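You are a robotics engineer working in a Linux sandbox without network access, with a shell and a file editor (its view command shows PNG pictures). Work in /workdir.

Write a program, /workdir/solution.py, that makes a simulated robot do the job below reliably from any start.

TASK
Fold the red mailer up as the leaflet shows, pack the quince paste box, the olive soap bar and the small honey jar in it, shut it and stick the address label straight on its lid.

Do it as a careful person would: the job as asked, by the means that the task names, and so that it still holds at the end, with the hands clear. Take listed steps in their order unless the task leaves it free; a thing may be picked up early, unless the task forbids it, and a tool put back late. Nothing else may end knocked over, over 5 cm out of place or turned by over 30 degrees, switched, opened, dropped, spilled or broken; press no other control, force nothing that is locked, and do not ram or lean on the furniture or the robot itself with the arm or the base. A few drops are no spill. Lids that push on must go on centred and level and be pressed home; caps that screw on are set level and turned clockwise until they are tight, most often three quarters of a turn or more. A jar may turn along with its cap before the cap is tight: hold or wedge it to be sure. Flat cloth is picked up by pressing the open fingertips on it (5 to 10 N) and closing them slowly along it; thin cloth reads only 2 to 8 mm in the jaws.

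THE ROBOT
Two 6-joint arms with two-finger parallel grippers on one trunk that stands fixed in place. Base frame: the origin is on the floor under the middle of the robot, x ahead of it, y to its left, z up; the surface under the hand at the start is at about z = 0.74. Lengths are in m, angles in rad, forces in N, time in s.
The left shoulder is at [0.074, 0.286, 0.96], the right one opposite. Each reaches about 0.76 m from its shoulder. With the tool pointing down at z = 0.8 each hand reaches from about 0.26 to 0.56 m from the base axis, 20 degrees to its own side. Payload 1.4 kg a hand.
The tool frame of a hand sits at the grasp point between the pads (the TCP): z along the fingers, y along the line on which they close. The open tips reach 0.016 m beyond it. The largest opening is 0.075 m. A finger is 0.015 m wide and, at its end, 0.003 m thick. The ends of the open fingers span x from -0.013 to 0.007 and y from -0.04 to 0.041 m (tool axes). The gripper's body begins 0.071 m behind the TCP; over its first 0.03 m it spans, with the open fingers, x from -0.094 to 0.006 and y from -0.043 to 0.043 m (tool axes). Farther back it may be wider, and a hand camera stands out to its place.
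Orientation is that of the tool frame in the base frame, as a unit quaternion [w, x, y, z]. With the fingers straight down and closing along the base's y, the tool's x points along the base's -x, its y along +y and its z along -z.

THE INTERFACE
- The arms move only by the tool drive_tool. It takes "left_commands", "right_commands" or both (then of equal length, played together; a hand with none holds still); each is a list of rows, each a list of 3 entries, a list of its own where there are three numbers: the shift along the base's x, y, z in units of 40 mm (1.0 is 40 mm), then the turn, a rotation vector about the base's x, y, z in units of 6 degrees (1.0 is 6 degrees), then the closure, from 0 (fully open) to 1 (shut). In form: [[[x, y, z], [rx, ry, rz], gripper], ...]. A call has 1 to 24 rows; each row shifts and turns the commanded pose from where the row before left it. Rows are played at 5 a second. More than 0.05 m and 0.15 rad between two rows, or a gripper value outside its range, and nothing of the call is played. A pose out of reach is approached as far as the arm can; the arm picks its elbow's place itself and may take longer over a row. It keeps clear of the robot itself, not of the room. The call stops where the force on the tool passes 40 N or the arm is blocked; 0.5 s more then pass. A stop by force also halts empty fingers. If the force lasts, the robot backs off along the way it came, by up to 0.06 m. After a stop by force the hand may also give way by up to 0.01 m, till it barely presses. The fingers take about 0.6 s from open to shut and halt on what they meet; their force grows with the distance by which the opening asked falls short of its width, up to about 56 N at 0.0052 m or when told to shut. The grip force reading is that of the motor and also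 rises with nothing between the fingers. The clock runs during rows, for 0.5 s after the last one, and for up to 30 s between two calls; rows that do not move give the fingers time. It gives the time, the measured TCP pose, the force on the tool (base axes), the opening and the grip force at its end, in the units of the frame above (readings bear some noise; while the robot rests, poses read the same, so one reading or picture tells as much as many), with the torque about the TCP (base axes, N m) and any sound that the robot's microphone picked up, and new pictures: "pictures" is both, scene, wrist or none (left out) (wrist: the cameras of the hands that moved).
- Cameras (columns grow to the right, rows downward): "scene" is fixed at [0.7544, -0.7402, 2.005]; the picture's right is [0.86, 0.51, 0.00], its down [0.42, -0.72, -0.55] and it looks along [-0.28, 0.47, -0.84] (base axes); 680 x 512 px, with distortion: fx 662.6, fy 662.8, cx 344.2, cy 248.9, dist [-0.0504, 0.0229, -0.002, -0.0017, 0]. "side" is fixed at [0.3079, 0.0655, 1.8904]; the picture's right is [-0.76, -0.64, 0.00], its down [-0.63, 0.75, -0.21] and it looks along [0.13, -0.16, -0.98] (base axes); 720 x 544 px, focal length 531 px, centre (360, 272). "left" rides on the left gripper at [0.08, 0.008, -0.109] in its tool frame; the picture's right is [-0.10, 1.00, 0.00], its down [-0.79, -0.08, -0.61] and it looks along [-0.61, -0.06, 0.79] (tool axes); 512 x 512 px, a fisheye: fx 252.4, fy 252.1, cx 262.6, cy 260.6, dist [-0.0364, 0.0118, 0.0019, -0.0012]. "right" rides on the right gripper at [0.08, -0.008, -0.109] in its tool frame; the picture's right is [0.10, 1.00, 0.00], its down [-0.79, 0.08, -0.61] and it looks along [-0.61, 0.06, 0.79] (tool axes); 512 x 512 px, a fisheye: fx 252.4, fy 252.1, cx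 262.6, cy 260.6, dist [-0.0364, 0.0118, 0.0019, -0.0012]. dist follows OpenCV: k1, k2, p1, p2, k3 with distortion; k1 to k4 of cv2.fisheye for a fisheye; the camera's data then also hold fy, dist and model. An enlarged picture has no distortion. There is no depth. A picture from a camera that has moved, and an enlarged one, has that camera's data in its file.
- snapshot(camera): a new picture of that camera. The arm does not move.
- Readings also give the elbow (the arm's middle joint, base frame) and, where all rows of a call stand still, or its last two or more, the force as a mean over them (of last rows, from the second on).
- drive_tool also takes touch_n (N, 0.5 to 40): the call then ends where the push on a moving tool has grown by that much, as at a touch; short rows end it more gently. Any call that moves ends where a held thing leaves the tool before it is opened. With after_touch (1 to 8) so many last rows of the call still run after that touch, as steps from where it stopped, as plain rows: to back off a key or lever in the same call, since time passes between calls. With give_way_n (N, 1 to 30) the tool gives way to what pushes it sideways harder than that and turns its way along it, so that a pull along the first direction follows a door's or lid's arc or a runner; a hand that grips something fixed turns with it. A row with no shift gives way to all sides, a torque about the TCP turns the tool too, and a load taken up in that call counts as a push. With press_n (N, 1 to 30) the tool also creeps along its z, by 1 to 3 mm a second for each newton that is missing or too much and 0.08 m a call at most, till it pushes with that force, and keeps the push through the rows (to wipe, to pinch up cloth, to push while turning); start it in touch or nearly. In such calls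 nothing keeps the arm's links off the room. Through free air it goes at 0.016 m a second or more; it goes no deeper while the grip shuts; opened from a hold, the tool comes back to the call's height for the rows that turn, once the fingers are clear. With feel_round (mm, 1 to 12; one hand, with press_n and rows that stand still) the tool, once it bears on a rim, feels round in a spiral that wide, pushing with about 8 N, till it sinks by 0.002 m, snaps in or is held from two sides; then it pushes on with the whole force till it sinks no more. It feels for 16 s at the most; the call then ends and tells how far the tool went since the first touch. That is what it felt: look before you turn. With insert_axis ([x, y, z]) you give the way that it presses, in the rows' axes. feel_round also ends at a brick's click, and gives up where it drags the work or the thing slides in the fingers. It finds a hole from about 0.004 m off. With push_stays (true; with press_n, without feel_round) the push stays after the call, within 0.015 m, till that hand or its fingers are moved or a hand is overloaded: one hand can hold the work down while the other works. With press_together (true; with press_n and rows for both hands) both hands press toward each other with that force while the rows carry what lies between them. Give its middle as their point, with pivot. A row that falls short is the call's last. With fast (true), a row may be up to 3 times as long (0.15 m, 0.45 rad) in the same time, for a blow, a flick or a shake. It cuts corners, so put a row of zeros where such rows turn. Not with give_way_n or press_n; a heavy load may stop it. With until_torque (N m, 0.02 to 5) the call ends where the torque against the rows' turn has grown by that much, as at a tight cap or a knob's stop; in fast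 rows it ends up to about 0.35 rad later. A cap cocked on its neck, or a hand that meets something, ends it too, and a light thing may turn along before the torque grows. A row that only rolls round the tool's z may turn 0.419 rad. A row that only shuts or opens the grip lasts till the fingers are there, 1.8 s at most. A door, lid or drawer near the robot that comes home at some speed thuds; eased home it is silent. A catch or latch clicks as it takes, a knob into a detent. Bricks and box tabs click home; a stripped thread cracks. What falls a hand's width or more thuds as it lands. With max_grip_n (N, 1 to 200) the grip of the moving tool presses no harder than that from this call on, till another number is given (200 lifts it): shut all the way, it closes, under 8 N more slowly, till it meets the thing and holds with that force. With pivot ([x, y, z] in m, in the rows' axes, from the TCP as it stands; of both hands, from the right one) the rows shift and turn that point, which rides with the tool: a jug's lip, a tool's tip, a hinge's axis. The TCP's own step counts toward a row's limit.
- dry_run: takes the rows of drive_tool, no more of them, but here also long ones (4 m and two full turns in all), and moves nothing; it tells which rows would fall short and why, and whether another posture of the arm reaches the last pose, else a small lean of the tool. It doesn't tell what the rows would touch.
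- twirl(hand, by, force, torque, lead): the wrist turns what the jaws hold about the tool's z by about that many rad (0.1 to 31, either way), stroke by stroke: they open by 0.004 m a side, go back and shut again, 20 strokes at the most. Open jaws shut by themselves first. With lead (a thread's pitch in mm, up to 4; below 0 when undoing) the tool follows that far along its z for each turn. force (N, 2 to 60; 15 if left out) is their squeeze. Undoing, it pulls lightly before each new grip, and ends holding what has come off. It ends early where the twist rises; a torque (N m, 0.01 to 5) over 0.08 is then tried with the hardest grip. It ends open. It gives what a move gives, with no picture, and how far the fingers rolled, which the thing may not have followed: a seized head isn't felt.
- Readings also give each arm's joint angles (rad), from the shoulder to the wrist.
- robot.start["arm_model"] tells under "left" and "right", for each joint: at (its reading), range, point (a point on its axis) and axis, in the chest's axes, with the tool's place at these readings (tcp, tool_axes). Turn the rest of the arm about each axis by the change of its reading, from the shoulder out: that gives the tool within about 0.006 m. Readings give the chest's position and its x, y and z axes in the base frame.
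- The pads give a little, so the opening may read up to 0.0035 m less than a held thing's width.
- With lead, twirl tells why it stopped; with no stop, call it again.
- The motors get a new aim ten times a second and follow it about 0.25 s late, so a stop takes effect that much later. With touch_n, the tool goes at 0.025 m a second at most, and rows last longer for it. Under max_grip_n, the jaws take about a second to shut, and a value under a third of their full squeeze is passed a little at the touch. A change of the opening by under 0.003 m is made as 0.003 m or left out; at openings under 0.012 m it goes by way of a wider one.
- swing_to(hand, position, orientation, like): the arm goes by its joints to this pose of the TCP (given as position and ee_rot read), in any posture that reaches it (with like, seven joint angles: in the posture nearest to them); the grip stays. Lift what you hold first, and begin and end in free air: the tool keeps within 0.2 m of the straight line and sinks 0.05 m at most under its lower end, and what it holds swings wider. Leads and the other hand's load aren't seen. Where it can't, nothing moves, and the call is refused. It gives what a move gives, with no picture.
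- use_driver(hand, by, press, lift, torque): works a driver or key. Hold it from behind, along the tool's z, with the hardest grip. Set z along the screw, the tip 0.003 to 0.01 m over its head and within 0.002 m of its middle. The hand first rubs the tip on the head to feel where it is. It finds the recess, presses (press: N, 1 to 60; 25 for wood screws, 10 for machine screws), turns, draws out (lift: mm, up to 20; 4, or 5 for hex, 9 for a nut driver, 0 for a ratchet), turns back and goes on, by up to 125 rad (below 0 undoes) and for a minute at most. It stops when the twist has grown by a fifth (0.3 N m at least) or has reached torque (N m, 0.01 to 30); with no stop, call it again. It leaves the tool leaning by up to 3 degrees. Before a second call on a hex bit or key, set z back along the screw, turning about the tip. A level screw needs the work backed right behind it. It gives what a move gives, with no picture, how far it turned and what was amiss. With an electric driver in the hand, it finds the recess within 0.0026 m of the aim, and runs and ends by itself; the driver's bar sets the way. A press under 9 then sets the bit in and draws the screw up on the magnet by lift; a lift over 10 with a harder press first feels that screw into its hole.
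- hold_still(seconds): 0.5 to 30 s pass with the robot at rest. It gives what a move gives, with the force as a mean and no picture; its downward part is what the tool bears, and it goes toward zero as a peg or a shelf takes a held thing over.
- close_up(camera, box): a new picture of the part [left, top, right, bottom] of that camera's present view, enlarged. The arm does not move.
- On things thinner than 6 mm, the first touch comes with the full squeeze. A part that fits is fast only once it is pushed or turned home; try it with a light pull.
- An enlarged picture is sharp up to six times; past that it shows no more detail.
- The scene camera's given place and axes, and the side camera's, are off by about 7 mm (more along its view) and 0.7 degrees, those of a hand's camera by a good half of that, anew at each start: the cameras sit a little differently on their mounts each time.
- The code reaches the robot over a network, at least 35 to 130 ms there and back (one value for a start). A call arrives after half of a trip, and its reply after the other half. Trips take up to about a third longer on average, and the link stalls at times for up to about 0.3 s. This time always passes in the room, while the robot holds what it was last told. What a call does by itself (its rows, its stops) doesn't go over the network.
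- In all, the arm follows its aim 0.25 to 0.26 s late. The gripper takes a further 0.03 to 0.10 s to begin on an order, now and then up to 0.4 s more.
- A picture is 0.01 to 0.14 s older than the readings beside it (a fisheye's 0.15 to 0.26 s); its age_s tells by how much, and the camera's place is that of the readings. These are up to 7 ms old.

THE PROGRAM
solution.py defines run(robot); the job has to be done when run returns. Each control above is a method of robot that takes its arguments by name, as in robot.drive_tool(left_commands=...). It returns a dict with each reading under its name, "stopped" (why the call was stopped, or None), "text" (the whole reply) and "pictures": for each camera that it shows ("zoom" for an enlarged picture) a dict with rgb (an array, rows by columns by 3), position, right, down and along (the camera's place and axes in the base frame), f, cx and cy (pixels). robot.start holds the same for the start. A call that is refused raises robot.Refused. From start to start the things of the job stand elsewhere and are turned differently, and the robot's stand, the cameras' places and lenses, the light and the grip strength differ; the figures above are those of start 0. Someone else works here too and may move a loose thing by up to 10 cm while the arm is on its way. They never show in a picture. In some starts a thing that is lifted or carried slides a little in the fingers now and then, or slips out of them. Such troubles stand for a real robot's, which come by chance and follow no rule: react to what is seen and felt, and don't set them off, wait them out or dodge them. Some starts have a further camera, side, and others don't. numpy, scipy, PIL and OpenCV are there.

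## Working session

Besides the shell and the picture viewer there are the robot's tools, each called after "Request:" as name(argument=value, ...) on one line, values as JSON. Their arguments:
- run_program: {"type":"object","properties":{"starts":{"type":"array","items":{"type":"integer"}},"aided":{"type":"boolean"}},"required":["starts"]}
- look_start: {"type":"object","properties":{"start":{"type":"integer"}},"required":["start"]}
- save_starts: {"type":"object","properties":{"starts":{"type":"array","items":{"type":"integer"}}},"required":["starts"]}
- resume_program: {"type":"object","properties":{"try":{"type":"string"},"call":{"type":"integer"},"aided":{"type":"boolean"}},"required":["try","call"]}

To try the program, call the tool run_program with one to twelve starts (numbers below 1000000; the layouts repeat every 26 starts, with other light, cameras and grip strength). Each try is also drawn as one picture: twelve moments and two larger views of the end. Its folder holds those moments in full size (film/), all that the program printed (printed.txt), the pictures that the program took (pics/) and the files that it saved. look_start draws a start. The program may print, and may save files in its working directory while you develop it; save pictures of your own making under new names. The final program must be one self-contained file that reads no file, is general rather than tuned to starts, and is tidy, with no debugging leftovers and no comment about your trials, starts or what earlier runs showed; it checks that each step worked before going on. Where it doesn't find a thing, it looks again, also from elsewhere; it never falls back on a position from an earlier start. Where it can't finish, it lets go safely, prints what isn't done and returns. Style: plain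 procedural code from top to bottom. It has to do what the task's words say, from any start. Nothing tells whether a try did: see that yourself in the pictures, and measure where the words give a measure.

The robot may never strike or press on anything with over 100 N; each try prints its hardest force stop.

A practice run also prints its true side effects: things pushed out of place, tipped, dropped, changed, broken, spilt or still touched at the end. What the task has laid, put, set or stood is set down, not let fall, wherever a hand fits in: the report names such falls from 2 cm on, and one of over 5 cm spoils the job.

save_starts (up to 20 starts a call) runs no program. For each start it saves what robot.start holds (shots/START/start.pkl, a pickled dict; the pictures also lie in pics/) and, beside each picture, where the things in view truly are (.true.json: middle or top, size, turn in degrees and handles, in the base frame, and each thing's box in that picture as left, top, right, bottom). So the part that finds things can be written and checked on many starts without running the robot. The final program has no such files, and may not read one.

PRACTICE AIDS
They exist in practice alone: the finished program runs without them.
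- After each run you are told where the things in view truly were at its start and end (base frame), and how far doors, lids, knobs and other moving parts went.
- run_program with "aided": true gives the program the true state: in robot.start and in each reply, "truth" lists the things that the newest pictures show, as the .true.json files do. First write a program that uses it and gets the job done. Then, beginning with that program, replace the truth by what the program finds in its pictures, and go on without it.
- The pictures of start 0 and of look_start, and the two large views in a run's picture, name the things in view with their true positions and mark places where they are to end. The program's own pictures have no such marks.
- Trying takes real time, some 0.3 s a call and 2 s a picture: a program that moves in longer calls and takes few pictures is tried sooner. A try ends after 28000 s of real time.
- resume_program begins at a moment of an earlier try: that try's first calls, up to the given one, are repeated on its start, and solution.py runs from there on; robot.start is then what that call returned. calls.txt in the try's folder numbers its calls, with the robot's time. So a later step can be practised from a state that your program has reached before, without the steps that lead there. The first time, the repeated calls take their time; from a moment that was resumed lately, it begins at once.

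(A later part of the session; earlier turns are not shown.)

```bash
cd /workdir; cat dev/har.py; cat dev/use.sh; cat dev/calls.py; ls runs/120_start5228 runs/120_start5229; cat runs/120_start5228/printed.txt | head -60
```

```text
"""dev harness around prog.py"""
import pickle,time,sys,functools,traceback,glob,os,builtins
import numpy as np, cv2
import prog as P
from prog import *
np.set_printoptions(precision=1,suppress=True,linewidth=220)
SHORT=dict(zip(['front','back','left front ear','right front ear','left back ear','right back ear','left outer','left top','left inner','right outer','right top','right inner','lid','left wing','right wing','tuck'],'F B lf rf lb rb LO LT LI RO RT RI lid lw rw tk'.split()))
TRUE=dict(zip(SHORT,['front wall','back wall','left front ear','right front ear','left back ear','right back ear','left outer wall','left wall top','left inner wall','right outer wall','right wall top','right inner wall','lid','left lid wing','right lid wing','tuck flap']))
H={'shots':[],'log':[],'out':[]}
def print(*a,**k):
    if H.get('live'): H['out'].append(' '.join(str(x) for x in a)); open('out.txt','w').write('\n'.join(H['out'])+'\n')
    else: builtins.print(*a,**k)
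class Spy:
    def __init__(s,robot,n0=0): s._r=robot; s.n=n0; s.start=robot.start; s.Refused=robot.Refused; s.truth={}; s.t0=time.time(); s.note(robot.start)
    def note(s,r):
        for t in r.pop('truth',[]): s.truth[t['name'].replace('red mailer ','')]=dict(t,n=s.n)
    def __getattr__(s,k):
        f=getattr(s._r,k)
        def g(**a):
            r=f(**a); s.n+=1; s.note(r)
            if k=='snapshot': H['picture']=r['pictures'][a['camera']]
            if r.get('stopped'): print('  !! call',s.n,where(),r['stopped'][11:75],[r[h+'_ft_force'] for h in HANDS] if 'limit' in r['stopped'] else '')
            for line in r.get('text','').split('\n'):
                if 'out of reach' in line and k!='dry_run': print('  !! call',s.n,where(),line[:200])
                elif k in('drive_tool','hold_still') and not line.startswith(('left','right','chest','time','stopped','stops so')) and line.strip(): print('  ~~ call',s.n,where(),line[:100])
            if k=='drive_tool': H['log'].append((s.n,where(),r['time_s'],{h:(true_chain(S[h],np.array(r[h+'_joint angles'])[JOINTS])[0]-aimed(h)[0],r[h+'_gripper_width']) for h in HANDS},true_text(),r.get('left_joint angles'),r.get('right_joint angles'),{h:dict({k:np.copy(S[h][k]) for k in('aim','sent','way','trim','push','errors')},force=r[h+'_ft_force'],rows=a.get(h+'_commands')) for h in HANDS},r.get('stopped')))
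            return r
        return g
PLUMB={'g','send','follow','move','go_to','travel','settle','photograph','wrapped','<listcomp>','<dictcomp>','where','attempt','take_up_pose','<lambda>','shot'}
def where():
    fr=[f for f in traceback.extract_stack() if f.filename.endswith(('prog.py','solution.py')) and f.name not in PLUMB]
    return f'{fr[-1].name}:{fr[-1].lineno}' if fr else ''
def true_state():
    T=S['robot'].truth; m=T.get('red mailer'); x=np.full(19,np.nan)
    if not m: return x
    x[:3]=*m['centre'][:2],m['yaw']
    for k,v in TRUE.items():
        if v in T and T[v]['n']>=m['n']-1: x[SLOT[k]]=T[v]['now']
    return x
def angle_text(x): return ' '.join(f'{v}={x[SLOT[k]]:.0f}' for k,v in SHORT.items() if abs(x[SLOT[k]])>.5)
def true_text():
    x=true_state(); return '' if np.isnan(x[0]) else f'[{x[0]*1000:.0f} {x[1]*1000:.0f} {x[2]:.0f}] '+angle_text(x)
def ck(name):
    d={k:v for k,v in S.items() if k!='robot'}; d['n']=S['robot'].n; d['gauge']=H.get('gauge')
    d['stage']=name; pickle.dump(d,open(f'ck_{name}.pkl','wb')); print(f'== ck {name} call {d["n"]} t={S["reading"].get("time_s")} real={time.time()-S["robot"].t0:.0f}',flush=True)
def hook(name,after):
    f=getattr(P,name)
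    @functools.wraps(f)
    def wrapped(*a,**k):
        r=f(*a,**k); after(r,*a,**k); return r
    setattr(P,name,wrapped)
def keep(view,camera):
    H['shots'].append(dict(n=S['robot'].n,tag=where(),camera=camera,picture=H['picture'],gains=np.median(S['gains'][camera],0),meta={k:view[k] for k in('arm','q','way','mount','p','R') if k in view},truth=dict(S['robot'].truth),true=true_state(),belief=S.get('mailer',np.zeros(19)).copy(),arm={k:np.copy(S[camera][k]) for k in('aim','trim','way','sent','errors')} if camera in HANDS else None))
hook('photograph',keep)
def main(f,resume=None):
    def run(robot):
        H['shots'].clear(); H['log'].clear()
        if resume:
            d=pickle.load(open(resume,'rb')); S.clear(); S.update(d); H['gauge']=d.get('gauge'); S['robot']=Spy(robot,d['n'])
            if 'left_position' in robot.start: S['reading']={**S['reading'],**robot.start}
        else: P.begin(Spy(robot))
        try: f(S['robot'])
        except Exception as e: print(''.join(traceback.format_tb(e.__traceback__)[-3:]),repr(e))
        finally:
            pickle.dump(H['shots'],open('shots.pkl','wb')); pickle.dump(H['log'],open('log.pkl','wb')); ck('z')
    return run
def load_view(s):
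    v=new_view(s['picture'],s.get('gains',1.0)); v.update(s['meta']); return v

def to_belief(x):
    b,t=H['gauge']; dy=wrap(b[2]-t[2]); x=x.copy(); x[:2]=b[:2]+(about(Z,dy)@vec(*(x[:2]-t[:2]),0))[:2]; x[2]+=dy; return x
def caller():
    return '/'.join(f.name for f in traceback.extract_stack() if f.filename.endswith('prog.py') and f.name not in PLUMB|{'persist','carry_out','observe','measure_mailer'})[-40:]
def measured(fit,views,state,slots,wide=False):
    H['shots'][-1]['asked']=(len(views),state.copy(),list(slots),wide)
    t=true_state(); s=f'{S["robot"].n} {caller().split("/",1)[-1]} n{fit["fitting"]} {fit["share"]:.2f}'
    if np.isnan(t[0]) or H.get('gauge') is None: return print(s,f'<{fit["state"][0]*1000:.0f} {fit["state"][1]*1000:.0f} {fit["state"][2]:.0f}>',angle_text(fit['state']))
    t=to_belief(t); e=fit['state']-t; e[2]=wrap(e[2])
    print(s,f'e({e[0]*1000:.0f} {e[1]*1000:.0f} {e[2]:.1f})',' '.join(f'{v}{e[SLOT[k]]:+.0f}' for k,v in SHORT.items() if abs(e[SLOT[k]])>3.5),short_true())
    if H.get('crutch'):
        bad=np.abs(e)>np.r_[.008,.008,3,[7]*16]
        if bad.any() or fit['share']<=.55: print('   crutch'); fit['state']=np.where(np.isnan(t),state,t); fit['state'][2]=state[2]+wrap(t[2]-state[2]); fit['share']=1; fit['fitting']=200
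def short_true():
    x=true_state(); old=H.get('last',np.zeros(19)); ch=np.abs(x-old)>1.5; H['last']=np.where(ch,x,old)
    return f'[{x[0]*1000:.0f} {x[1]*1000:.0f} {x[2]:.0f}] '+' '.join(f'{v}={x[SLOT[k]]:.0f}' for k,v in SHORT.items() if ch[SLOT[k]])
hook('measure_mailer',measured)
def found(place,name):
    t=S['robot'].truth.get(name); s=f'{S["robot"].n} found {name[:6]} {place*[1000,1000,1]}'
    if t and H.get('gauge') is not None:
        e=place-to_belief(vec(*t['centre'][:2],t['yaw']+90*(name==LABEL))); s+=f' e({e[0]*1000:.0f} {e[1]*1000:.0f} {wrap(e[2],180)*(name!=JAR):.1f})'
    print(s)
hook('find',found)
def gauge(r,*a):
    t=true_state()
    if not np.isnan(t[0]): H['gauge']=S['mailer'][:3].copy(),t[:3]; print('gauge',(H['gauge'][0]-t[:3])*[1000,1000,1])
hook('calibrate',gauge)
def balk(s,*a): print('  balk',S['robot'].n,where(),*a); Exception.__init__(s,*a)
P.Balked.__init__=balk
hook('lift_edge',lambda r,*a:r or print('  edge missed'))
STAGES=[('cal',lambda:P.calibrate(9))]+[(k,lambda f=f:P.carry_out(getattr(P,f))) for k,f in dict(clear='clear_the_table',walls='raise_walls',ears='turn_in_ears',sides='lock_sides',packed='pack_goods',shut='shut_box',label='stick_label').items()]
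DEFAULTS=dict(clicks=0,label_tries=0,stuck=None,carried=None,gains={k:[np.ones(3)] for k in('left','right','scene')})
def lab():
    t=S['robot'].truth.get('address label'); return f"label {(np.array(t['centre'])*1000).round()} y{t['yaw']} t{t['tilt']} z{t['foot_top_z']} n{t['n']}" if t else ''
hook('fit_label',lambda r,*a:print(S['robot'].n,'offset',r,lab()))
hook('take_label',lambda r,*a:print(S['robot'].n,'took',a,width('right'),lab()))
hook('press_label',lambda r,*a:print(S['robot'].n,'stuck',S['stuck'],lab(),true_text()[:16]))
def staged(until='label',crutch=False,extra=None,at=None):
    def run(robot):
        H.update(shots=[],log=[],out=[],live=True,crutch=crutch,gauge=None); names=[k for k,_ in STAGES]; first=0
        if robot.start.get('time_s',0)>0:
            for f in ['/workdir/runs/'+at+'.pkl'] if at else sorted(glob.glob('/workdir/runs/*/ck_*.pkl'),reverse=True)[:600]:
                d=pickle.load(open(f,'rb'))
                if at: break
                if d.get('stage') in names and all(d['reading'].get(k)==robot.start.get(k) for k in('time_s','left_joint angles','right_joint angles')): break
            else: builtins.print('no checkpoint',robot.start.get('time_s')); return
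            S.clear(); S.update(DEFAULTS); S.update(d); H['gauge']=d['gauge']; S['robot']=Spy(robot,d['n']); S['reading']={**S['reading'],**robot.start}; first=names.index(d['stage'])+1; print('resumed',f)
        else: P.begin(Spy(robot))
        try:
            for k,f in STAGES[first:names.index(until)+1]: f(); ck(k)
            if extra: extra()
            builtins.print('done',until)
        except Exception as e:
            print('>'.join(f'{f.name}:{f.lineno}' for f in traceback.extract_tb(e.__traceback__)[2:]),repr(e)); builtins.print(repr(e))
        finally:
            pickle.dump(H['shots'],open('shots.pkl','wb')); pickle.dump(H['log'],open('log.pkl','wb')); ck('z')
    return run
def zoom(p,half,name,camera='scene'):
    v=new_view(S['robot'].start['pictures'][camera],1.0) if 'scene_view' not in H and camera in S['robot'].start.get('pictures',{}) else H.get('scene_view') or photograph(camera)
    H['scene_view']=v; c=project(v,p); h=half*v['f']/np.linalg.norm(p-v['p'])
    r=S['robot'].close_up(camera=camera,box=[int(c[0]-h),int(c[1]-h),int(c[0]+h),int(c[1]+h)]); cv2.imwrite(name+'.png',r['pictures']['zoom']['rgb'][:,:,::-1])
def shot(camera,name): cv2.imwrite(name+'.png',S['robot'].snapshot(camera=camera)['pictures'][camera]['rgb'][:,:,::-1])
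def at_call(run,n,f,**more):
    """resumes run after call n (the last call of a move) and runs f"""
    def go(robot):
        H.update(shots=[],log=[],out=[],live=True,crutch=False); D=f'/workdir/runs/{run}/'
        d=max((d for d in (pickle.load(open(g,'rb')) for g in glob.glob(D+'ck_*.pkl')) if d['n']<=n),key=lambda d:d['n'])
        S.clear(); S.update(DEFAULTS); S.update(d); H['gauge']=d['gauge']; S['robot']=Spy(robot,n); S['reading']={**S['reading'],**robot.start}
        for l in pickle.load(open(D+'log.pkl','rb')):
            if d['n']<l[0]<=n:
                for h in HANDS:
                    a=l[7][h]; S[h].update({k:a[k] for k in('aim','sent','way','trim','push','errors')})
                    if a['rows']: S[h]['grip']=a['rows'][-1][2]
        for h in HANDS: S[h]['goal']=true_chain(S[h],S[h]['aim'])[:2]; S[h]['twist']=cross(S[h]['goal'][1]@TIP,S[h]['push'])
        later=[s for s in pickle.load(open(D+'shots.pkl','rb')) if s['n']>n]
        if later: S['mailer']=later[0]['belief'].copy()
        S.update(more)
        try: f()
        except Exception as e: print('>'.join(f'{g.name}:{g.lineno}' for g in traceback.extract_tb(e.__traceback__)[1:]),repr(e)); builtins.print(repr(e))
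        finally: pickle.dump(H['shots'],open('shots.pkl','wb')); pickle.dump(H['log'],open('log.pkl','wb')); ck('z')
    return go
def fine(*keys): x=true_state(); return ' '.join(f'{v}={x[SLOT[k]]:.1f}' for k,v in SHORT.items() if v in keys)
def tips():
    x=true_state(); B,o=box_frame(*to_belief(x)[:3]); out=''
    for h in HANDS:
        R=B.T@pose(h)[1]; out+=f' {h[0]}{B.T@(tip(h)-o)*1000} w{width(h)*1000:.1f}'
    return out
def adopt(ckname,f,**more):
    """resumes a run without checkpoints, with the calibration of another run of that start"""
    def go(robot):
        H.update(shots=[],log=[],out=[],live=True,crutch=False)
        d=pickle.load(open(f'/workdir/runs/{ckname}.pkl','rb')); S.clear(); S.update(DEFAULTS); S.update(d); H['gauge']=d['gauge']; S['robot']=Spy(robot,0); S['reading']={**S['reading'],**robot.start}
        for h in HANDS: S[h].update(aim=joints(h),sent=joints(h),way=np.zeros(6),trim=np.zeros(6),push=0*Z,twist=0*Z,grip=closure(width(h)/MM)); S[h]['goal']=pose(h)
        S.update(more)
        try: f()
        except Exception as e: print('>'.join(f'{g.name}:{g.lineno}' for g in traceback.extract_tb(e.__traceback__)[1:]),repr(e)); builtins.print(repr(e))
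        finally: pickle.dump(H['shots'],open('shots.pkl','wb')); pickle.dump(H['log'],open('log.pkl','wb')); ck('z')
    return go
#!/bin/bash
# use.sh 'python expression for run'
printf "import sys; sys.path.insert(0,'/workdir/dev')\nfrom har import *\n%s\n" "$1" > /workdir/solution.py
import sys
L=[l.split() for l in open(f'/workdir/runs/{sys.argv[1]}/calls.txt')]; t=0; out=[]
for l in L:
    n,tt,k=int(l[0]),float(l[1]),l[3]
    if int(sys.argv[2])<=n<=int(sys.argv[3]):
        out.append(f'[{n}:S@{tt:.0f}]' if k=='snapshot' else f'[{n}:swing]' if k=='swing_to' else f'{tt-t:.1f}')
    t=tt
print(' '.join(out))
runs/120_start5228:
calls.txt
film
film.png
pics
printed.txt
solution.py

runs/120_start5229:
calls.txt
film
film.png
pics
printed.txt
solution.py
Stopped, as the right ears do not stay in. Not done: the ears, the side walls, packing, shutting the lid, the label.
```

View /workdir/runs/120_start5228/film.png

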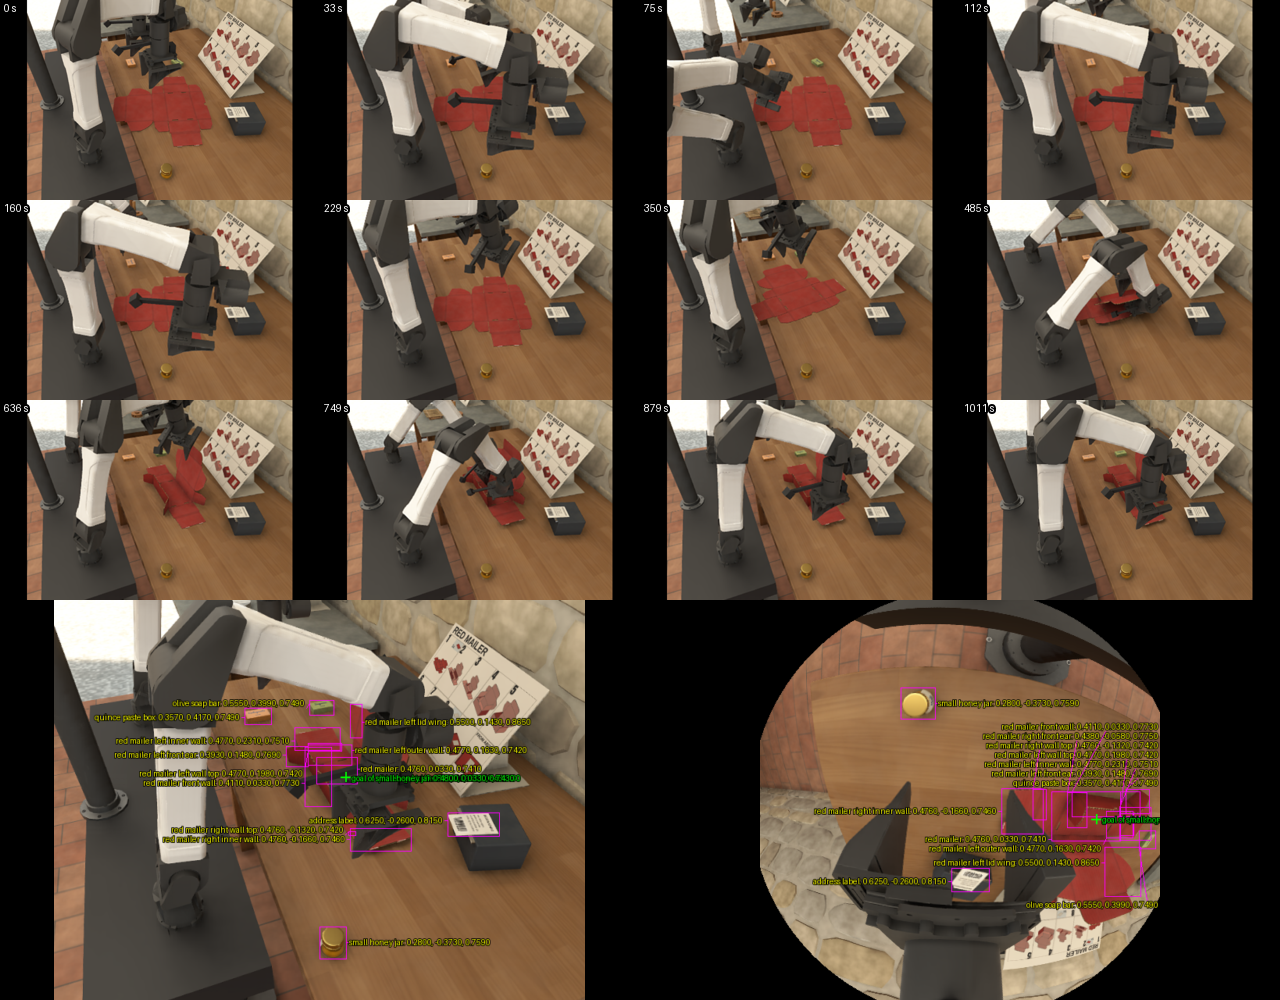

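```bash
cd /workdir; python3 dev/calls.py 120_start5228 330 629; echo; python3 dev/calls.py 120_start5229 700 987; tail -5 runs/120_start5228/calls.txt
```

```text
2.0 1.8 1.9 1.8 1.8 1.8 2.2 4.7 2.2 3.0 1.1 [341:S@550] 1.2 [343:S@551] 2.6 5.0 1.2 1.6 1.0 1.0 1.0 3.6 4.4 1.0 1.0 1.0 1.2 1.6 3.4 1.1 [360:S@583] 1.1 [362:S@584] 3.4 1.8 1.4 1.0 2.2 1.4 3.0 1.5 1.6 2.0 1.0 2.6 1.0 [376:S@608] 1.1 [378:S@610] 2.5 1.8 1.4 1.0 1.0 1.0 2.2 1.4 3.1 1.4 2.1 1.9 1.0 2.6 1.1 [394:S@635] 1.2 [396:S@636] 2.2 2.0 1.4 1.0 1.0 1.0 2.2 1.4 3.2 1.4 2.1 2.2 1.0 2.6 1.1 [412:S@662] 1.1 [414:S@664] 2.5 2.3 1.4 1.0 2.6 2.6 1.1 1.1 [423:S@678] 2.1 2.6 1.6 1.0 1.0 1.0 5.4 0.8 1.2 1.0 2.3 [435:swing] [436:swing] 1.4 1.2 2.0 2.5 1.4 1.2 2.0 2.0 2.8 1.1 [447:S@718] 1.2 [449:S@719] 3.6 2.2 1.4 1.0 1.0 2.6 2.6 1.1 [458:S@734] 2.1 2.6 1.7 1.0 1.0 1.0 5.4 0.8 1.2 1.0 2.2 [470:swing] [471:swing] 1.4 1.2 2.0 2.4 1.4 1.2 2.0 2.0 2.8 1.1 [482:S@774] 1.1 [484:S@775] 3.5 2.2 1.5 1.1 2.8 2.6 1.1 [492:S@790] 2.1 2.6 1.6 1.0 1.0 1.0 5.4 0.8 1.2 1.0 2.2 [504:swing] [505:swing] 1.4 1.2 2.0 2.4 1.4 1.2 2.0 2.0 2.9 1.1 [516:S@829] 1.2 [518:S@830] 3.6 2.2 1.4 1.0 2.7 2.6 1.1 [526:S@845] 2.2 2.7 1.6 1.0 1.0 5.4 0.8 1.2 1.0 2.2 [537:swing] [538:swing] 1.4 1.2 2.0 2.4 1.4 1.2 2.1 2.1 2.8 1.1 [549:S@883] 1.2 [551:S@884] 3.8 2.2 1.4 1.0 1.0 2.8 2.6 1.1 [560:S@900] 2.1 2.7 1.8 1.0 1.0 5.4 0.8 1.2 1.0 2.5 [571:swing] [572:swing] 1.4 1.3 2.0 2.4 1.4 1.2 2.0 2.1 2.9 1.0 [583:S@939] 1.2 [585:S@941] 3.8 2.2 1.4 1.0 2.6 2.6 1.1 [593:S@955] 2.1 2.6 1.6 1.0 1.0 5.5 0.8 1.2 1.0 2.2 1.5 [605:swing] [606:swing] 1.4 1.2 2.2 2.4 1.4 1.2 2.0 2.0 2.8 1.1 1.1 [618:S@996] 1.1 [620:S@998] 4.0 1.4 1.2 0.9 1.0 1.4 1.2 0.8 1.0

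1.4 3.2 1.1 1.6 5.4 1.6 0.9 1.0 1.7 1.2 1.2 1.5 2.0 1.0 [714:S@1121] 2.3 1.1 1.0 [718:S@1126] 1.1 0.9 1.0 1.4 3.1 1.2 1.3 3.1 1.8 0.9 1.0 1.9 1.2 1.4 2.6 2.9 1.1 [736:S@1154] 1.1 [738:S@1155] 2.5 3.2 1.8 1.0 [743:S@1163] 3.4 2.3 2.8 2.4 1.0 [749:S@1175] 2.3 5.3 1.4 1.8 5.3 3.4 2.9 1.9 2.2 1.1 1.0 [761:S@1204] 2.2 2.7 2.8 2.6 1.0 [767:S@1215] 1.1 [769:S@1216] 2.6 2.9 2.8 2.4 1.0 [775:S@1228] 2.3 4.7 1.5 1.7 5.5 3.3 2.8 1.7 2.2 1.0 [786:S@1255] 2.3 5.0 1.4 1.8 5.4 1.5 1.4 2.3 [795:swing] [796:swing] 1.5 3.0 3.8 1.7 5.4 2.6 1.0 [804:S@1297] 1.1 [806:S@1298] 2.7 2.7 1.6 1.6 3.8 2.3 5.4 1.0 1.6 2.9 2.8 1.1 [819:S@1327] 1.1 [821:S@1328] 2.5 5.4 3.0 5.4 2.4 1.1 1.2 1.2 1.1 1.0 0.9 1.2 1.2 1.1 3.0 1.6 5.4 1.6 2.3 5.5 1.3 2.8 1.0 [845:S@1382] 1.1 [847:S@1383] 2.6 3.7 3.0 5.4 2.4 1.2 1.7 1.4 1.2 0.9 1.5 1.2 1.1 1.0 3.5 1.6 5.4 1.5 2.5 5.4 2.8 1.0 [870:S@1435] 1.1 [872:S@1436] 2.7 4.2 3.0 5.5 0.9 2.4 1.2 2.3 1.3 1.2 1.0 0.9 1.2 0.9 1.0 3.0 2.1 5.3 1.6 2.4 5.4 2.0 2.6 1.0 [897:S@1491] 1.1 [899:S@1492] 2.7 4.0 3.0 5.4 1.5 2.4 1.1 2.3 1.4 1.2 0.9 1.2 1.2 0.9 1.0 3.0 2.1 5.3 1.6 2.5 5.4 2.6 1.0 [923:S@1546] 1.0 [925:S@1547] 2.7 3.4 3.0 5.4 1.7 2.5 1.2 1.8 1.3 1.2 0.9 1.0 1.2 0.9 1.0 3.0 1.5 5.4 1.6 2.4 5.4 1.7 2.6 1.1 [950:S@1601] 1.1 [952:S@1602] 2.6 3.2 3.0 4.7 2.7 1.2 1.8 1.4 1.1 1.0 1.4 1.0 1.0 0.9 3.1 2.1 5.4 1.5 2.4 5.5 1.8 2.6 1.0 [976:S@1655] 1.1 [978:S@1656] 2.5 1.4 1.2 0.7 1.0 1.3 1.2 0.8 0.9
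625 1006.1 s drive_tool
626 1007.5 s drive_tool
627 1008.7 s drive_tool
628 1009.5 s drive_tool
629 1010.5 s drive_tool
```

View /workdir/runs/120_start5229/film.png

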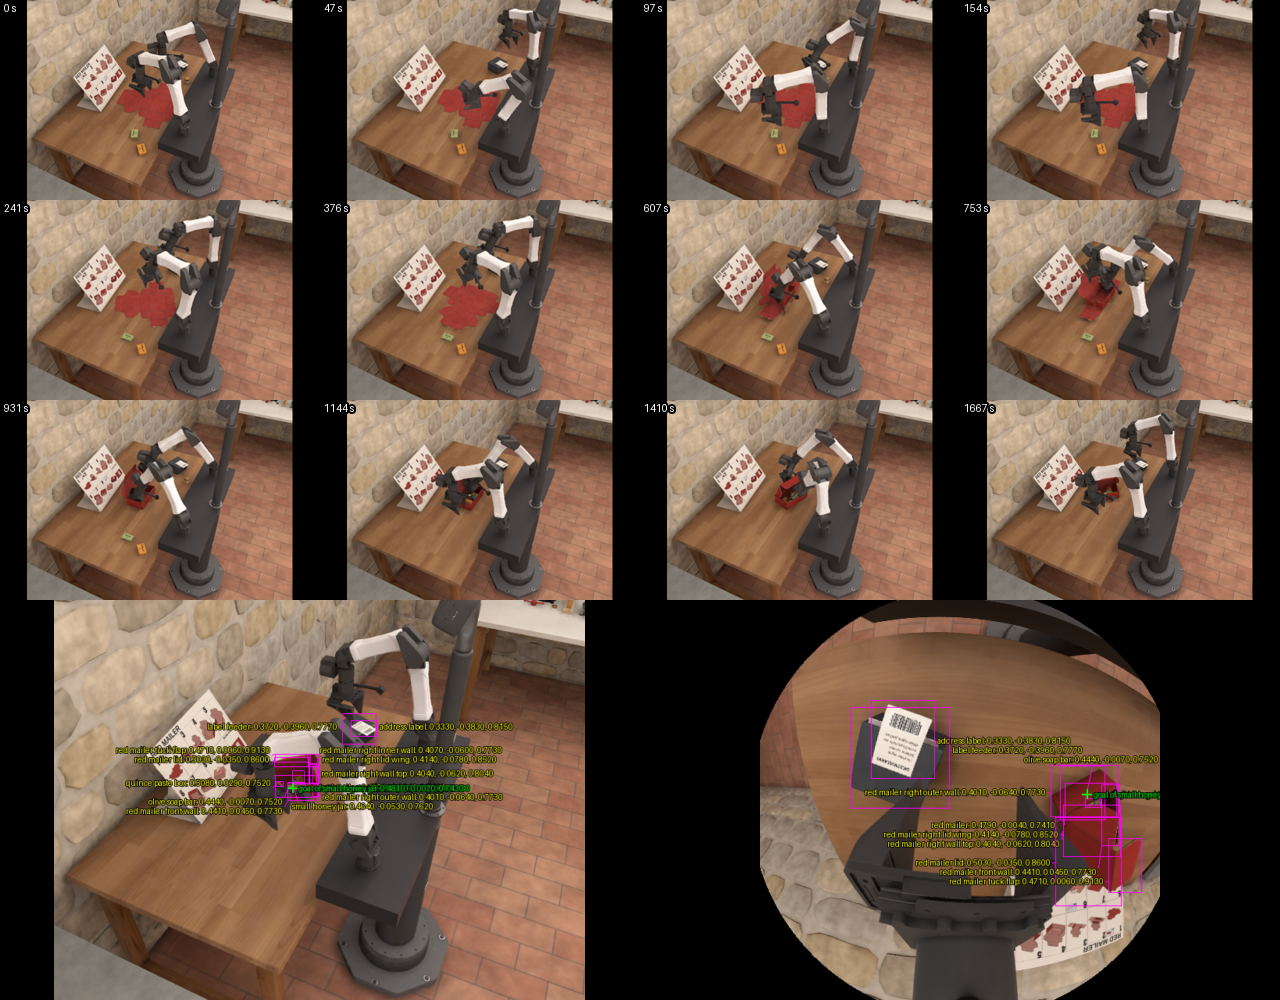

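```bash
cd /workdir; ls runs/120_start5229/pics | grep png | tail -24 | tr '\n' ' '; echo; ls runs/120_start5228/pics | grep png | tail -24 | tr '\n' ' '; cat dev/mt.py
```

```text
754_right.png 773_right.png 777_right.png 796_left.png 798_right.png 803_left.png 809_left.png 821_left.png 828_left.png 830_right.png 836_right.png 847_right.png 866_left.png 868_right.png 881_left.png 883_right.png 908_left.png 910_right.png 934_left.png 936_right.png 962_left.png 964_right.png 988_left.png 990_right.png 
423_left.png 425_right.png 441_left.png 444_right.png 460_left.png 462_right.png 472_right.png 497_left.png 499_right.png 508_right.png 533_left.png 535_right.png 544_right.png 568_left.png 570_right.png 579_right.png 603_left.png 605_right.png 614_right.png 638_left.png 640_right.png 648_right.png 674_left.png 676_right.png import sys,glob
from PIL import Image
fs=[f for a in sys.argv[2:] for f in sorted(glob.glob('/workdir/runs/'+a+'.png'))]; n=min(4,len(fs)); s=int(sys.argv[1])
im=Image.new('RGB',(n*s,(len(fs)+n-1)//n*s))
for i,f in enumerate(fs): im.paste(Image.open(f).convert('RGB').resize((s,s),Image.LANCZOS),((i%n)*s,(i//n)*s))
im.save('/tmp/m.png'); print([f.split('/')[-1] for f in fs])
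```

```bash
cd /workdir; python3 dev/mt.py 400 '120_start5229/pics/8[2-9]*' '120_start5229/pics/9[01]*'
```

```text
['821_left.png', '828_left.png', '830_right.png', '836_right.png', '847_right.png', '866_left.png', '868_right.png', '881_left.png', '883_right.png', '908_left.png', '910_right.png']
```

View /tmp/m.png

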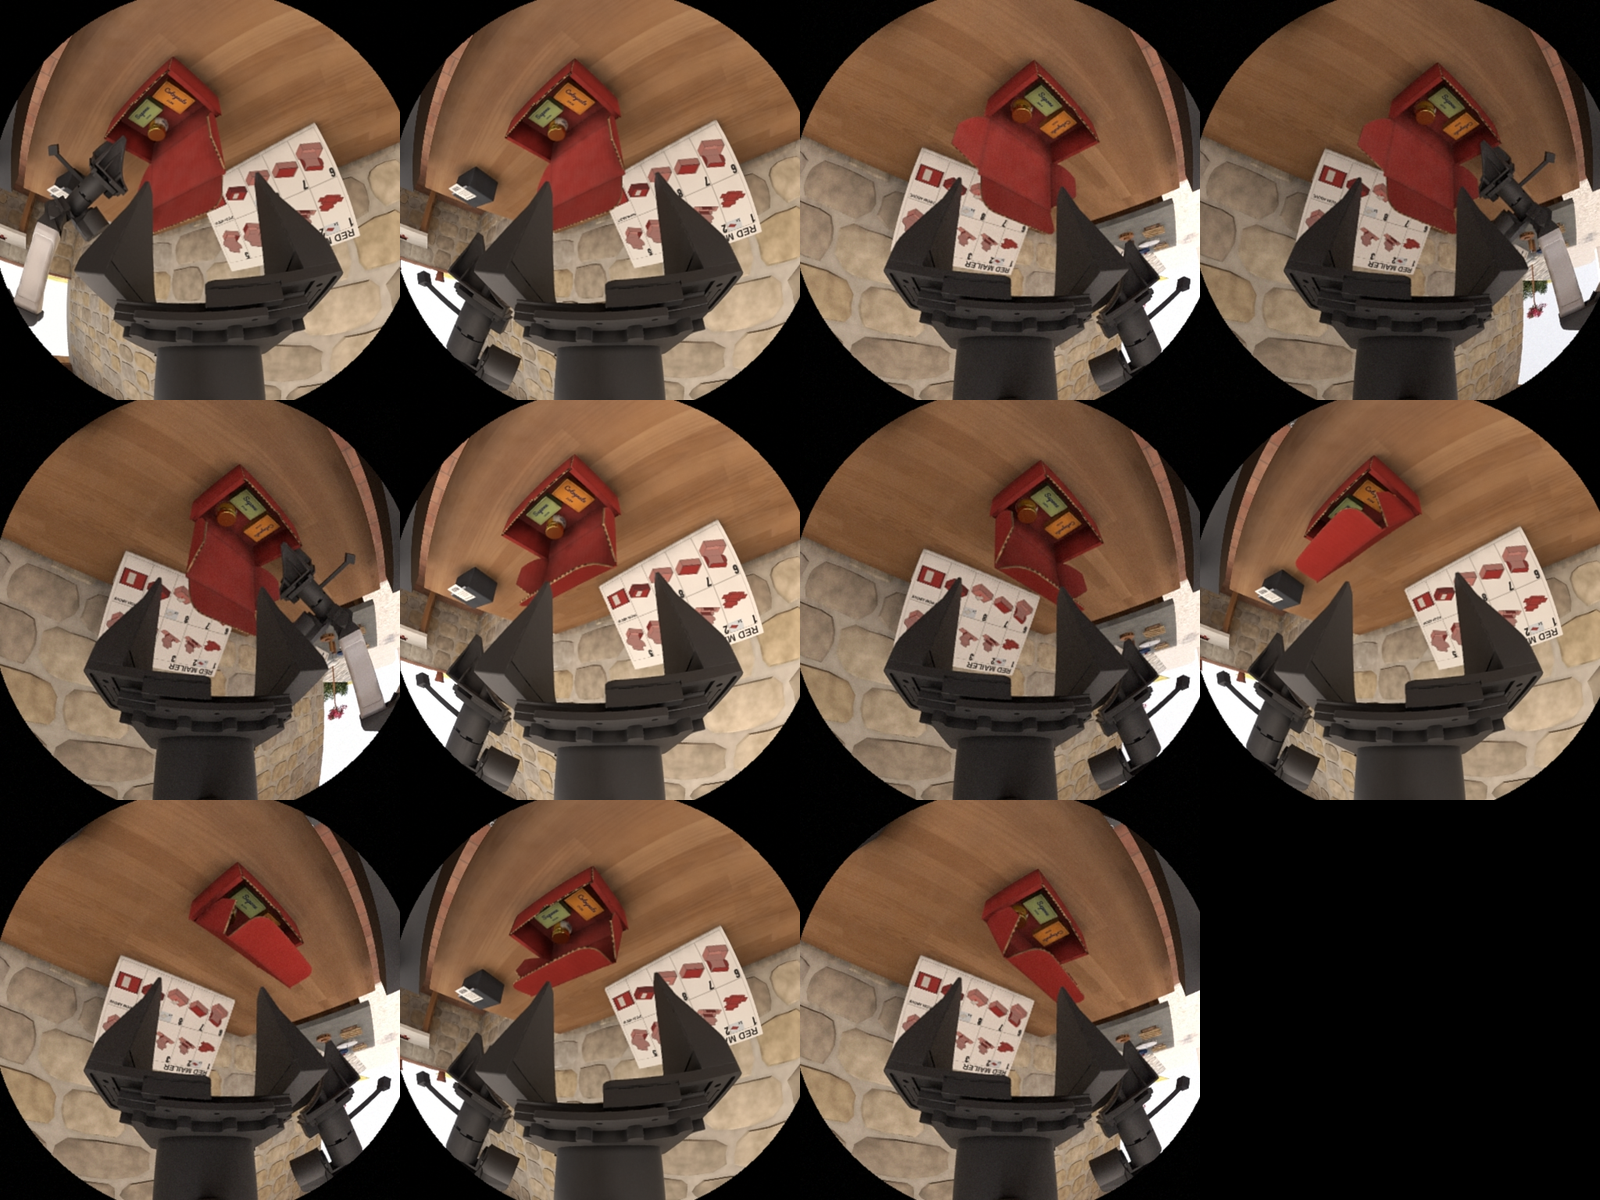

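```bash
cd /workdir; cat src/d_goods.py | sed -n 1,135p; dev/use.sh "run=staged('label')"; cat solution.py
```

```text
# ---------------------------------------------------------------- room on the table

# The room that each thing takes up about its place (mm): the label's is its own and its feeder's.
BLOCKS = {QUINCE: [((-35, -23, 0), (35, 23, 18))], SOAP: [((-33, -21, 0), (33, 21, 18))], JAR: [((-22, -22, 0), (22, 22, 38))],
          LABEL: [((-43, -30, 70), (0, 30, 78)), ((-19, -60, 0), (99, 60, 78))]}
# For each stage: where the mailer lies, the farthest it may move left, a disc (y, radius) and an oblong that must be clear.
ROOMS = dict(flat=((0.4, 0.0), 0.09, (0.055, 0.285), ((-0.03, -0.255), (0.125, 0.365))),
             ears=((0.465, 0.04), 0.12, (0, 0.25), ((-0.05, -0.275), (0.09, 0.295))),
             wall=((0.465, 0.04), 0.2, (0, 0), ((-0.05, -0.37), (0.09, 0))),
             shut=((0.415, 0.02), 0.06, (0, 0.2), ((-0.12, -0.23), (0.06, 0.25))))


def room_gap(stage, where, points):
    """How far points lie outside the room that a stage of the work needs."""
    (ahead, radius), (low, high) = ROOMS[stage][2:]
    local = points[:, :2] - where
    return min((np.linalg.norm(local - (0, ahead), axis=1) - radius).min(), np.maximum(low - local, local - high).max(1).min())


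def plan_stages():
    """Chooses for each stage where the mailer is to lie, clear of the label's feeder."""
    x, y, yaw = S['things'][LABEL]
    outline = np.vstack([along_outline(oblong(*(high - low)[:2]) + (low + high) / 2, 15)[0] for low, high in np.array(BLOCKS[LABEL])])
    outline = outline * MM @ about(Z, yaw).T + vec(x, y, 0)
    S['stages'] = {}
    for stage, (where, limit, *_) in ROOMS.items():
        where = vec(*where)
        while room_gap(stage, where, outline) < 0.02 and where[1] < limit:
            where[1] += 0.005
        S['stages'][stage] = where


def in_the_way(name, place, grown=0.0):
    return any(room_gap(stage, where, footprint(name, place, grown)) < 0.005 for stage, where in S['stages'].items())


def gap_to_others(name, points):
    """How near points come to the other things on the table."""
    gaps = [1.0]
    for other, (x, y, yaw) in S['things'].items():
        local = (points - vec(x, y, TABLE)) @ about(Z, yaw) / MM
        for low, high in BLOCKS[other] if other != name else ():
            gaps.append(np.linalg.norm(np.maximum(np.maximum(low - local, local - high), 0), axis=1).min() * MM)
    return min(gaps)


def hand_points(point):
    """Points on the fingers, the body and the camera of a hand at a way point."""
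    half, levels = 37.5 * (1 - point['grip']), vec(-71, -55, -40, 14)
    fingers = [(x, side * (half + np.interp(z, levels, (22, 20, 15, 3))), z) for z in range(-70, 15, 12)
               for x in np.linspace(np.interp(z, levels, (-100, -97, -60, -9)), 6, 4) for side in (-1, 1)]
    body = [(x, y, -71) for x in (-94, -44, 6) for y in (-60, 0, 60)]
    camera = [(x, y, z) for x in (62, 100) for y in (-22, 22) for z in (-100, -140)]
    return point['p'] + (np.array(fingers + body + camera) * MM - point['at']) @ point['R'].T


def ease(hand, name, *points):
    """The room (degrees or mm) that way points leave to the arm's joints and to things but this one; below 0: too little."""
    room = min(12, min(gap_to_others(name, hand_points(point)) for point in points) / MM - 7)
    for point in points:
        if room >= 0:
            room = min(room, margin(hand, point['p'], point['R'], point['at']) - 3)
    return room


# ---------------------------------------------------------------- finding and handling the goods

GOODS = {QUINCE: dict(slot=(-43, 4, 90), lean=32, opening=75, squeeze=8, reads=44),
         SOAP: dict(slot=(26, -19, 0), lean=10, opening=75, squeeze=8, reads=42),
         JAR: dict(slot=(37, 29, 90), lean=40, opening=62, squeeze=14, reads=36)}
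SURVEYS = (0.44, 0.33), (0.33, 0.38), (0.58, 0.3), (0.42, 0.05)


def top_of(name, place):
    return vec(place[0], place[1], TABLE + THINGS[name]['levels'][-1] * MM)


def look_at(hand, target, far):
    """A picture of a point, from about so far."""
    points = [gaze(target, down(azimuth(hand, target) + yaw, lean), far + more)
              for more in (0, 0.06, 0.12) for lean in (15, 0, 30, 45, -15, -30) for yaw in (0, -40, 40)]
    for point in points:
        if ease(hand, None, point) > 1:
            go_to({hand: point}, rest=2)
            return photograph(hand)
    return photograph(hand)


def find(name):
    """Looks for a thing where it was last seen, then all over its side of the table, and measures it from near by."""
    hand = THINGS[name]['hand']
    for survey in (None,) + SURVEYS * 2:
        place = S['things'].get(name)
        if survey:
            near = vec(survey[0], -survey[1] * OUT[hand], TABLE)
            view = look_at(hand, near, 0.42)
            place = seek(view, name, near, 0.3)
            S['edges'].setdefault(hand, table_edge(view, OUT[hand]))
        for _ in range(2):
            if place is not None:
                before, place = place, seek(look_at(hand, top_of(name, place), 0.21), name, place, 0.12)
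                if place is not None and np.linalg.norm((place - before)[:2]) < 0.03:
                    S['things'][name] = place
                    return place
    raise Trouble(f'the {name} is not found')


def grasp_point(name, place, lean, height=0.0, opening=None):
    """The hand at a thing, or so many mm over it, with its back toward the place's bearing."""
    level = max(4, THINGS[name]['levels'][-1] - 24) + height
    p = vec(*(place[:2] - 0.003 * heading(place[2])), TABLE + level * MM)
    return way_point(p, down(place[2], lean), closure(GOODS[name]['opening'] if opening is None else opening), 0 * Z, corner(lean))


def grasp_ease(name, place, lean):
    return ease(THINGS[name]['hand'], name, grasp_point(name, place, lean), grasp_point(name, place, lean, 60))


def choose_grasp(name, place, leans):
    """The hand's bearing and lean for picking a thing up, or None."""
    if name == JAR:
        yaws = [(azimuth('right', top_of(name, place)) + skew, abs(skew) / 30) for skew in range(-105, 106, 15)]
    else:
        yaws = [(place[2] + end + skew, abs(skew) / 2) for end in (0, 180) for skew in (0, -10, 10, -20, 20)]
    options = [(grasp_ease(name, vec(*place[:2], yaw), lean), cost + lean / 30, yaw, lean) for yaw, cost in yaws for lean in leans]
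    options = [(room - cost, yaw, lean) for room, cost, yaw, lean in options if room >= 0]
    return max(options)[1:] if options else None


def holds(name):
    return abs(width(THINGS[name]['hand']) / MM - GOODS[name]['reads'] - 1.5) < 7


import sys; sys.path.insert(0,'/workdir/dev')
from har import *
run=staged('label')
```

Request:
run_program(starts=[5228,5229], aided=true)

```text
start 5228: the program ran to its end; ended at 1669 s after 1006 calls; force stops 2, the hardest at 40 N; side effects: none; picture: runs/121_start5228/film.png
truly, at the start (base frame, m): red mailer middle [0.468, -0.072, 0.741], turned 74.0 degrees; quince paste box middle [0.353, 0.354, 0.749], turned -93.0 degrees; red mailer inside top [0.464, -0.07, 0.743], turned 74.0 degrees; olive soap bar middle [0.607, 0.265, 0.749], turned -76.0 degrees; small honey jar middle [0.28, -0.373, 0.759], turned -166.0 degrees; address label middle [0.626, -0.261, 0.815], turned -108.0 degrees; red mailer right lid wing middle [0.321, 0.087, 0.741], turned to 0.0 degrees (shut 90.0, open 0.0); red mailer right back ear middle [0.415, 0.072, 0.741], turned to 0.0 degrees (shut 90.0, open 0.0); red mailer lid middle [0.291, -0.019, 0.741], turned to -0.0 degrees (shut 90.0, open 0.0); red mailer left lid wing middle [0.259, -0.125, 0.741], turned to 0.0 degrees (shut 90.0, open 0.0); red mailer tuck flap middle [0.207, 0.006, 0.741], turned to -0.0 degrees (shut 90.0, open 0.0); red mailer left back ear middle [0.345, -0.163, 0.741], turned to 0.0 degrees (shut 90.0, open 0.0); red mailer back wall middle [0.379, -0.045, 0.741], turned to -0.0 degrees (shut 90.0, open 0.0); red mailer left outer wall middle [0.431, -0.196, 0.741], turned to 0.0 degrees (shut 90.0, open 0.0); red mailer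 left wall top middle [0.421, -0.23, 0.741], turned to 0.0 degrees (shut 90.0, open 0.0); red mailer right wall top middle [0.515, 0.087, 0.741], turned to 0.0 degrees (shut 90.0, open 0.0)
truly, at the end (base frame, m): red mailer middle [0.436, 0.017, 0.741], turned -92.0 degrees; quince paste box middle [0.44, 0.06, 0.752], turned -8.0 degrees; red mailer inside top [0.44, 0.017, 0.743], turned -92.0 degrees; olive soap bar middle [0.417, -0.009, 0.752], turned -91.0 degrees; small honey jar middle [0.467, -0.027, 0.762], turned -87.0 degrees; address label middle [0.434, 0.021, 0.804], turned -91.0 degrees; red mailer left wall top middle [0.439, 0.113, 0.804], turned to 93.7 degrees (shut 90.0, open 0.0); red mailer left front ear middle [0.405, 0.113, 0.772], turned to 89.6 degrees (shut 90.0, open 0.0); red mailer left outer wall middle [0.439, 0.116, 0.773], turned to 89.6 degrees (shut 90.0, open 0.0); red mailer left lid wing middle [0.44, 0.105, 0.779], turned to 89.0 degrees (shut 90.0, open 0.0); red mailer left inner wall middle [0.439, 0.109, 0.773], turned to 85.7 degrees (shut 90.0, open 0.0); red mailer right wall top middle [0.434, -0.078, 0.804], turned to 92.9 degrees (shut 90.0, open 0.0); red mailer left back ear middle [0.473, 0.112, 0.771], turned to 89.6 degrees (shut 90.0, open 0.0); red mailer right front ear middle [0.4, -0.077, 0.772], turned to 89.6 degrees (shut 90.0, open 0.0); red mailer right outer wall middle [0.434, -0.081, 0.773], turned to 89.6 degrees (shut 90.0, open 0.0); red mailer right inner wall middle [0.434, -0.074, 0.773], turned to 86.5 degrees (shut 90.0, open 0.0)
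truly, parts that move: red mailer right lid wing turns from 90 (shut) to 0 (open) degrees: 0 at the start, -0.3 to 131.2 on the way, 89 at the end; red mailer right back ear turns from 90 (shut) to 0 (open) degrees: 0 at the start, -77.4 to 155.8 on the way, 89.6 at the end; red mailer lid turns from 90 (shut) to 0 (open) degrees: -0 at the start, -20.5 to 91.5 on the way, 91.5 at the end; red mailer left lid wing turns from 90 (shut) to 0 (open) degrees: 0 at the start, -1.2 to 130.6 on the way, 89 at the end; red mailer tuck flap turns from 90 (shut) to 0 (open) degrees: -0 at the start, -0 to 110.4 on the way, 88.1 at the end; red mailer left back ear turns from 90 (shut) to 0 (open) degrees: 0 at the start, -77.4 to 153.6 on the way, 89.6 at the end; red mailer back wall turns from 90 (shut) to 0 (open) degrees: -0 at the start, -0.1 to 160.8 on the way, 90.7 at the end; red mailer left outer wall turns from 90 (shut) to 0 (open) degrees: 0 at the start, -0.1 to 90.5 on the way, 89.6 at the end
done label

start 5229: the program ran to its end; ended at 1490 s after 908 calls; force stops 0; side effects: none; picture: runs/121_start5229/film.png
truly, at the start (base frame, m): red mailer middle [0.332, 0.036, 0.741], turned -80.0 degrees; quince paste box middle [0.263, 0.446, 0.749], turned 131.0 degrees; red mailer inside top [0.336, 0.036, 0.743], turned -80.0 degrees; olive soap bar middle [0.359, 0.36, 0.749], turned -65.0 degrees; small honey jar middle [0.247, -0.275, 0.759], turned -104.0 degrees; address label middle [0.333, -0.383, 0.815], turned -110.0 degrees; red mailer right outer wall middle [0.353, -0.092, 0.741], turned to 0.0 degrees (shut 90.0, open 0.0); red mailer right wall top middle [0.359, -0.127, 0.741], turned to 0.0 degrees (shut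 90.0, open 0.0); red mailer left back ear middle [0.402, 0.172, 0.741], turned to 0.0 degrees (shut 90.0, open 0.0); red mailer left outer wall middle [0.31, 0.164, 0.741], turned to 0.0 degrees (shut 90.0, open 0.0); red mailer right front ear middle [0.262, -0.1, 0.741], turned to -0.0 degrees (shut 90.0, open 0.0); red mailer left wall top middle [0.305, 0.198, 0.741], turned to 0.0 degrees (shut 90.0, open 0.0); red mailer right inner wall middle [0.365, -0.161, 0.741], turned to 0.0 degrees (shut 90.0, open 0.0); red mailer left inner wall middle [0.299, 0.232, 0.741], turned to 0.0 degrees (shut 90.0, open 0.0); red mailer right back ear middle [0.443, -0.07, 0.741], turned to 0.0 degrees (shut 90.0, open 0.0); red mailer left front ear middle [0.221, 0.141, 0.741], turned to -0.0 degrees (shut 90.0, open 0.0)
truly, at the end (base frame, m): red mailer middle [0.44, 0.022, 0.741], turned -88.0 degrees; quince paste box middle [0.439, 0.065, 0.752], turned 7.0 degrees; olive soap bar middle [0.424, -0.006, 0.752], turned 93.0 degrees; address label middle [0.442, 0.018, 0.804], turned -89.0 degrees; label feeder middle [0.371, -0.396, 0.777], turned -110.0 degrees; red mailer left wall top middle [0.436, 0.117, 0.804], turned to 94.6 degrees (shut 90.0, open 0.0); red mailer left front ear middle [0.402, 0.115, 0.772], turned to 89.6 degrees (shut 90.0, open 0.0); red mailer left outer wall middle [0.436, 0.12, 0.773], turned to 89.6 degrees (shut 90.0, open 0.0); red mailer left lid wing middle [0.437, 0.109, 0.779], turned to 89.0 degrees (shut 90.0, open 0.0); red mailer left inner wall middle [0.436, 0.113, 0.773], turned to 84.8 degrees (shut 90.0, open 0.0); red mailer right wall top middle [0.443, -0.074, 0.805], turned to 89.1 degrees (shut 90.0, open 0.0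); red mailer left back ear middle [0.469, 0.118, 0.771], turned to 89.6 degrees (shut 90.0, open 0.0); red mailer right front ear middle [0.409, -0.075, 0.772], turned to 89.5 degrees (shut 90.0, open 0.0); red mailer right outer wall middle [0.444, -0.077, 0.773], turned to 89.6 degrees (shut 90.0, open 0.0); red mailer right inner wall middle [0.443, -0.07, 0.774], turned to 90.3 degrees (shut 90.0, open 0.0); red mailer right lid wing middle [0.444, -0.066, 0.779], turned to 89.0 degrees (shut 90.0, open 0.0)
truly, parts that move: red mailer right outer wall turns from 90 (shut) to 0 (open) degrees: 0 at the start, -0.2 to 90.4 on the way, 89.6 at the end; red mailer right wall top turns from 90 (shut) to 0 (open) degrees: 0 at the start, -0.4 to 99.5 on the way, 89.1 at the end; red mailer left back ear turns from 90 (shut) to 0 (open) degrees: 0 at the start, -77.4 to 147.5 on the way, 89.6 at the end; red mailer left outer wall turns from 90 (shut) to 0 (open) degrees: 0 at the start, -0.1 to 90.4 on the way, 89.6 at the end; red mailer right front ear turns from 90 (shut) to 0 (open) degrees: -0 at the start, -72.2 to 161.2 on the way, 89.5 at the end; red mailer left wall top turns from 90 (shut) to 0 (open) degrees: 0 at the start, 0 to 99.4 on the way, 94.6 at the end; red mailer right inner wall turns from 90 (shut) to 0 (open) degrees: 0 at the start, 0 to 105.6 on the way, 90.3 at the end; red mailer left inner wall turns from 90 (shut) to 0 (open) degrees: 0 at the start, 0 to 100 on the way, 84.8 at the end
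done label
```

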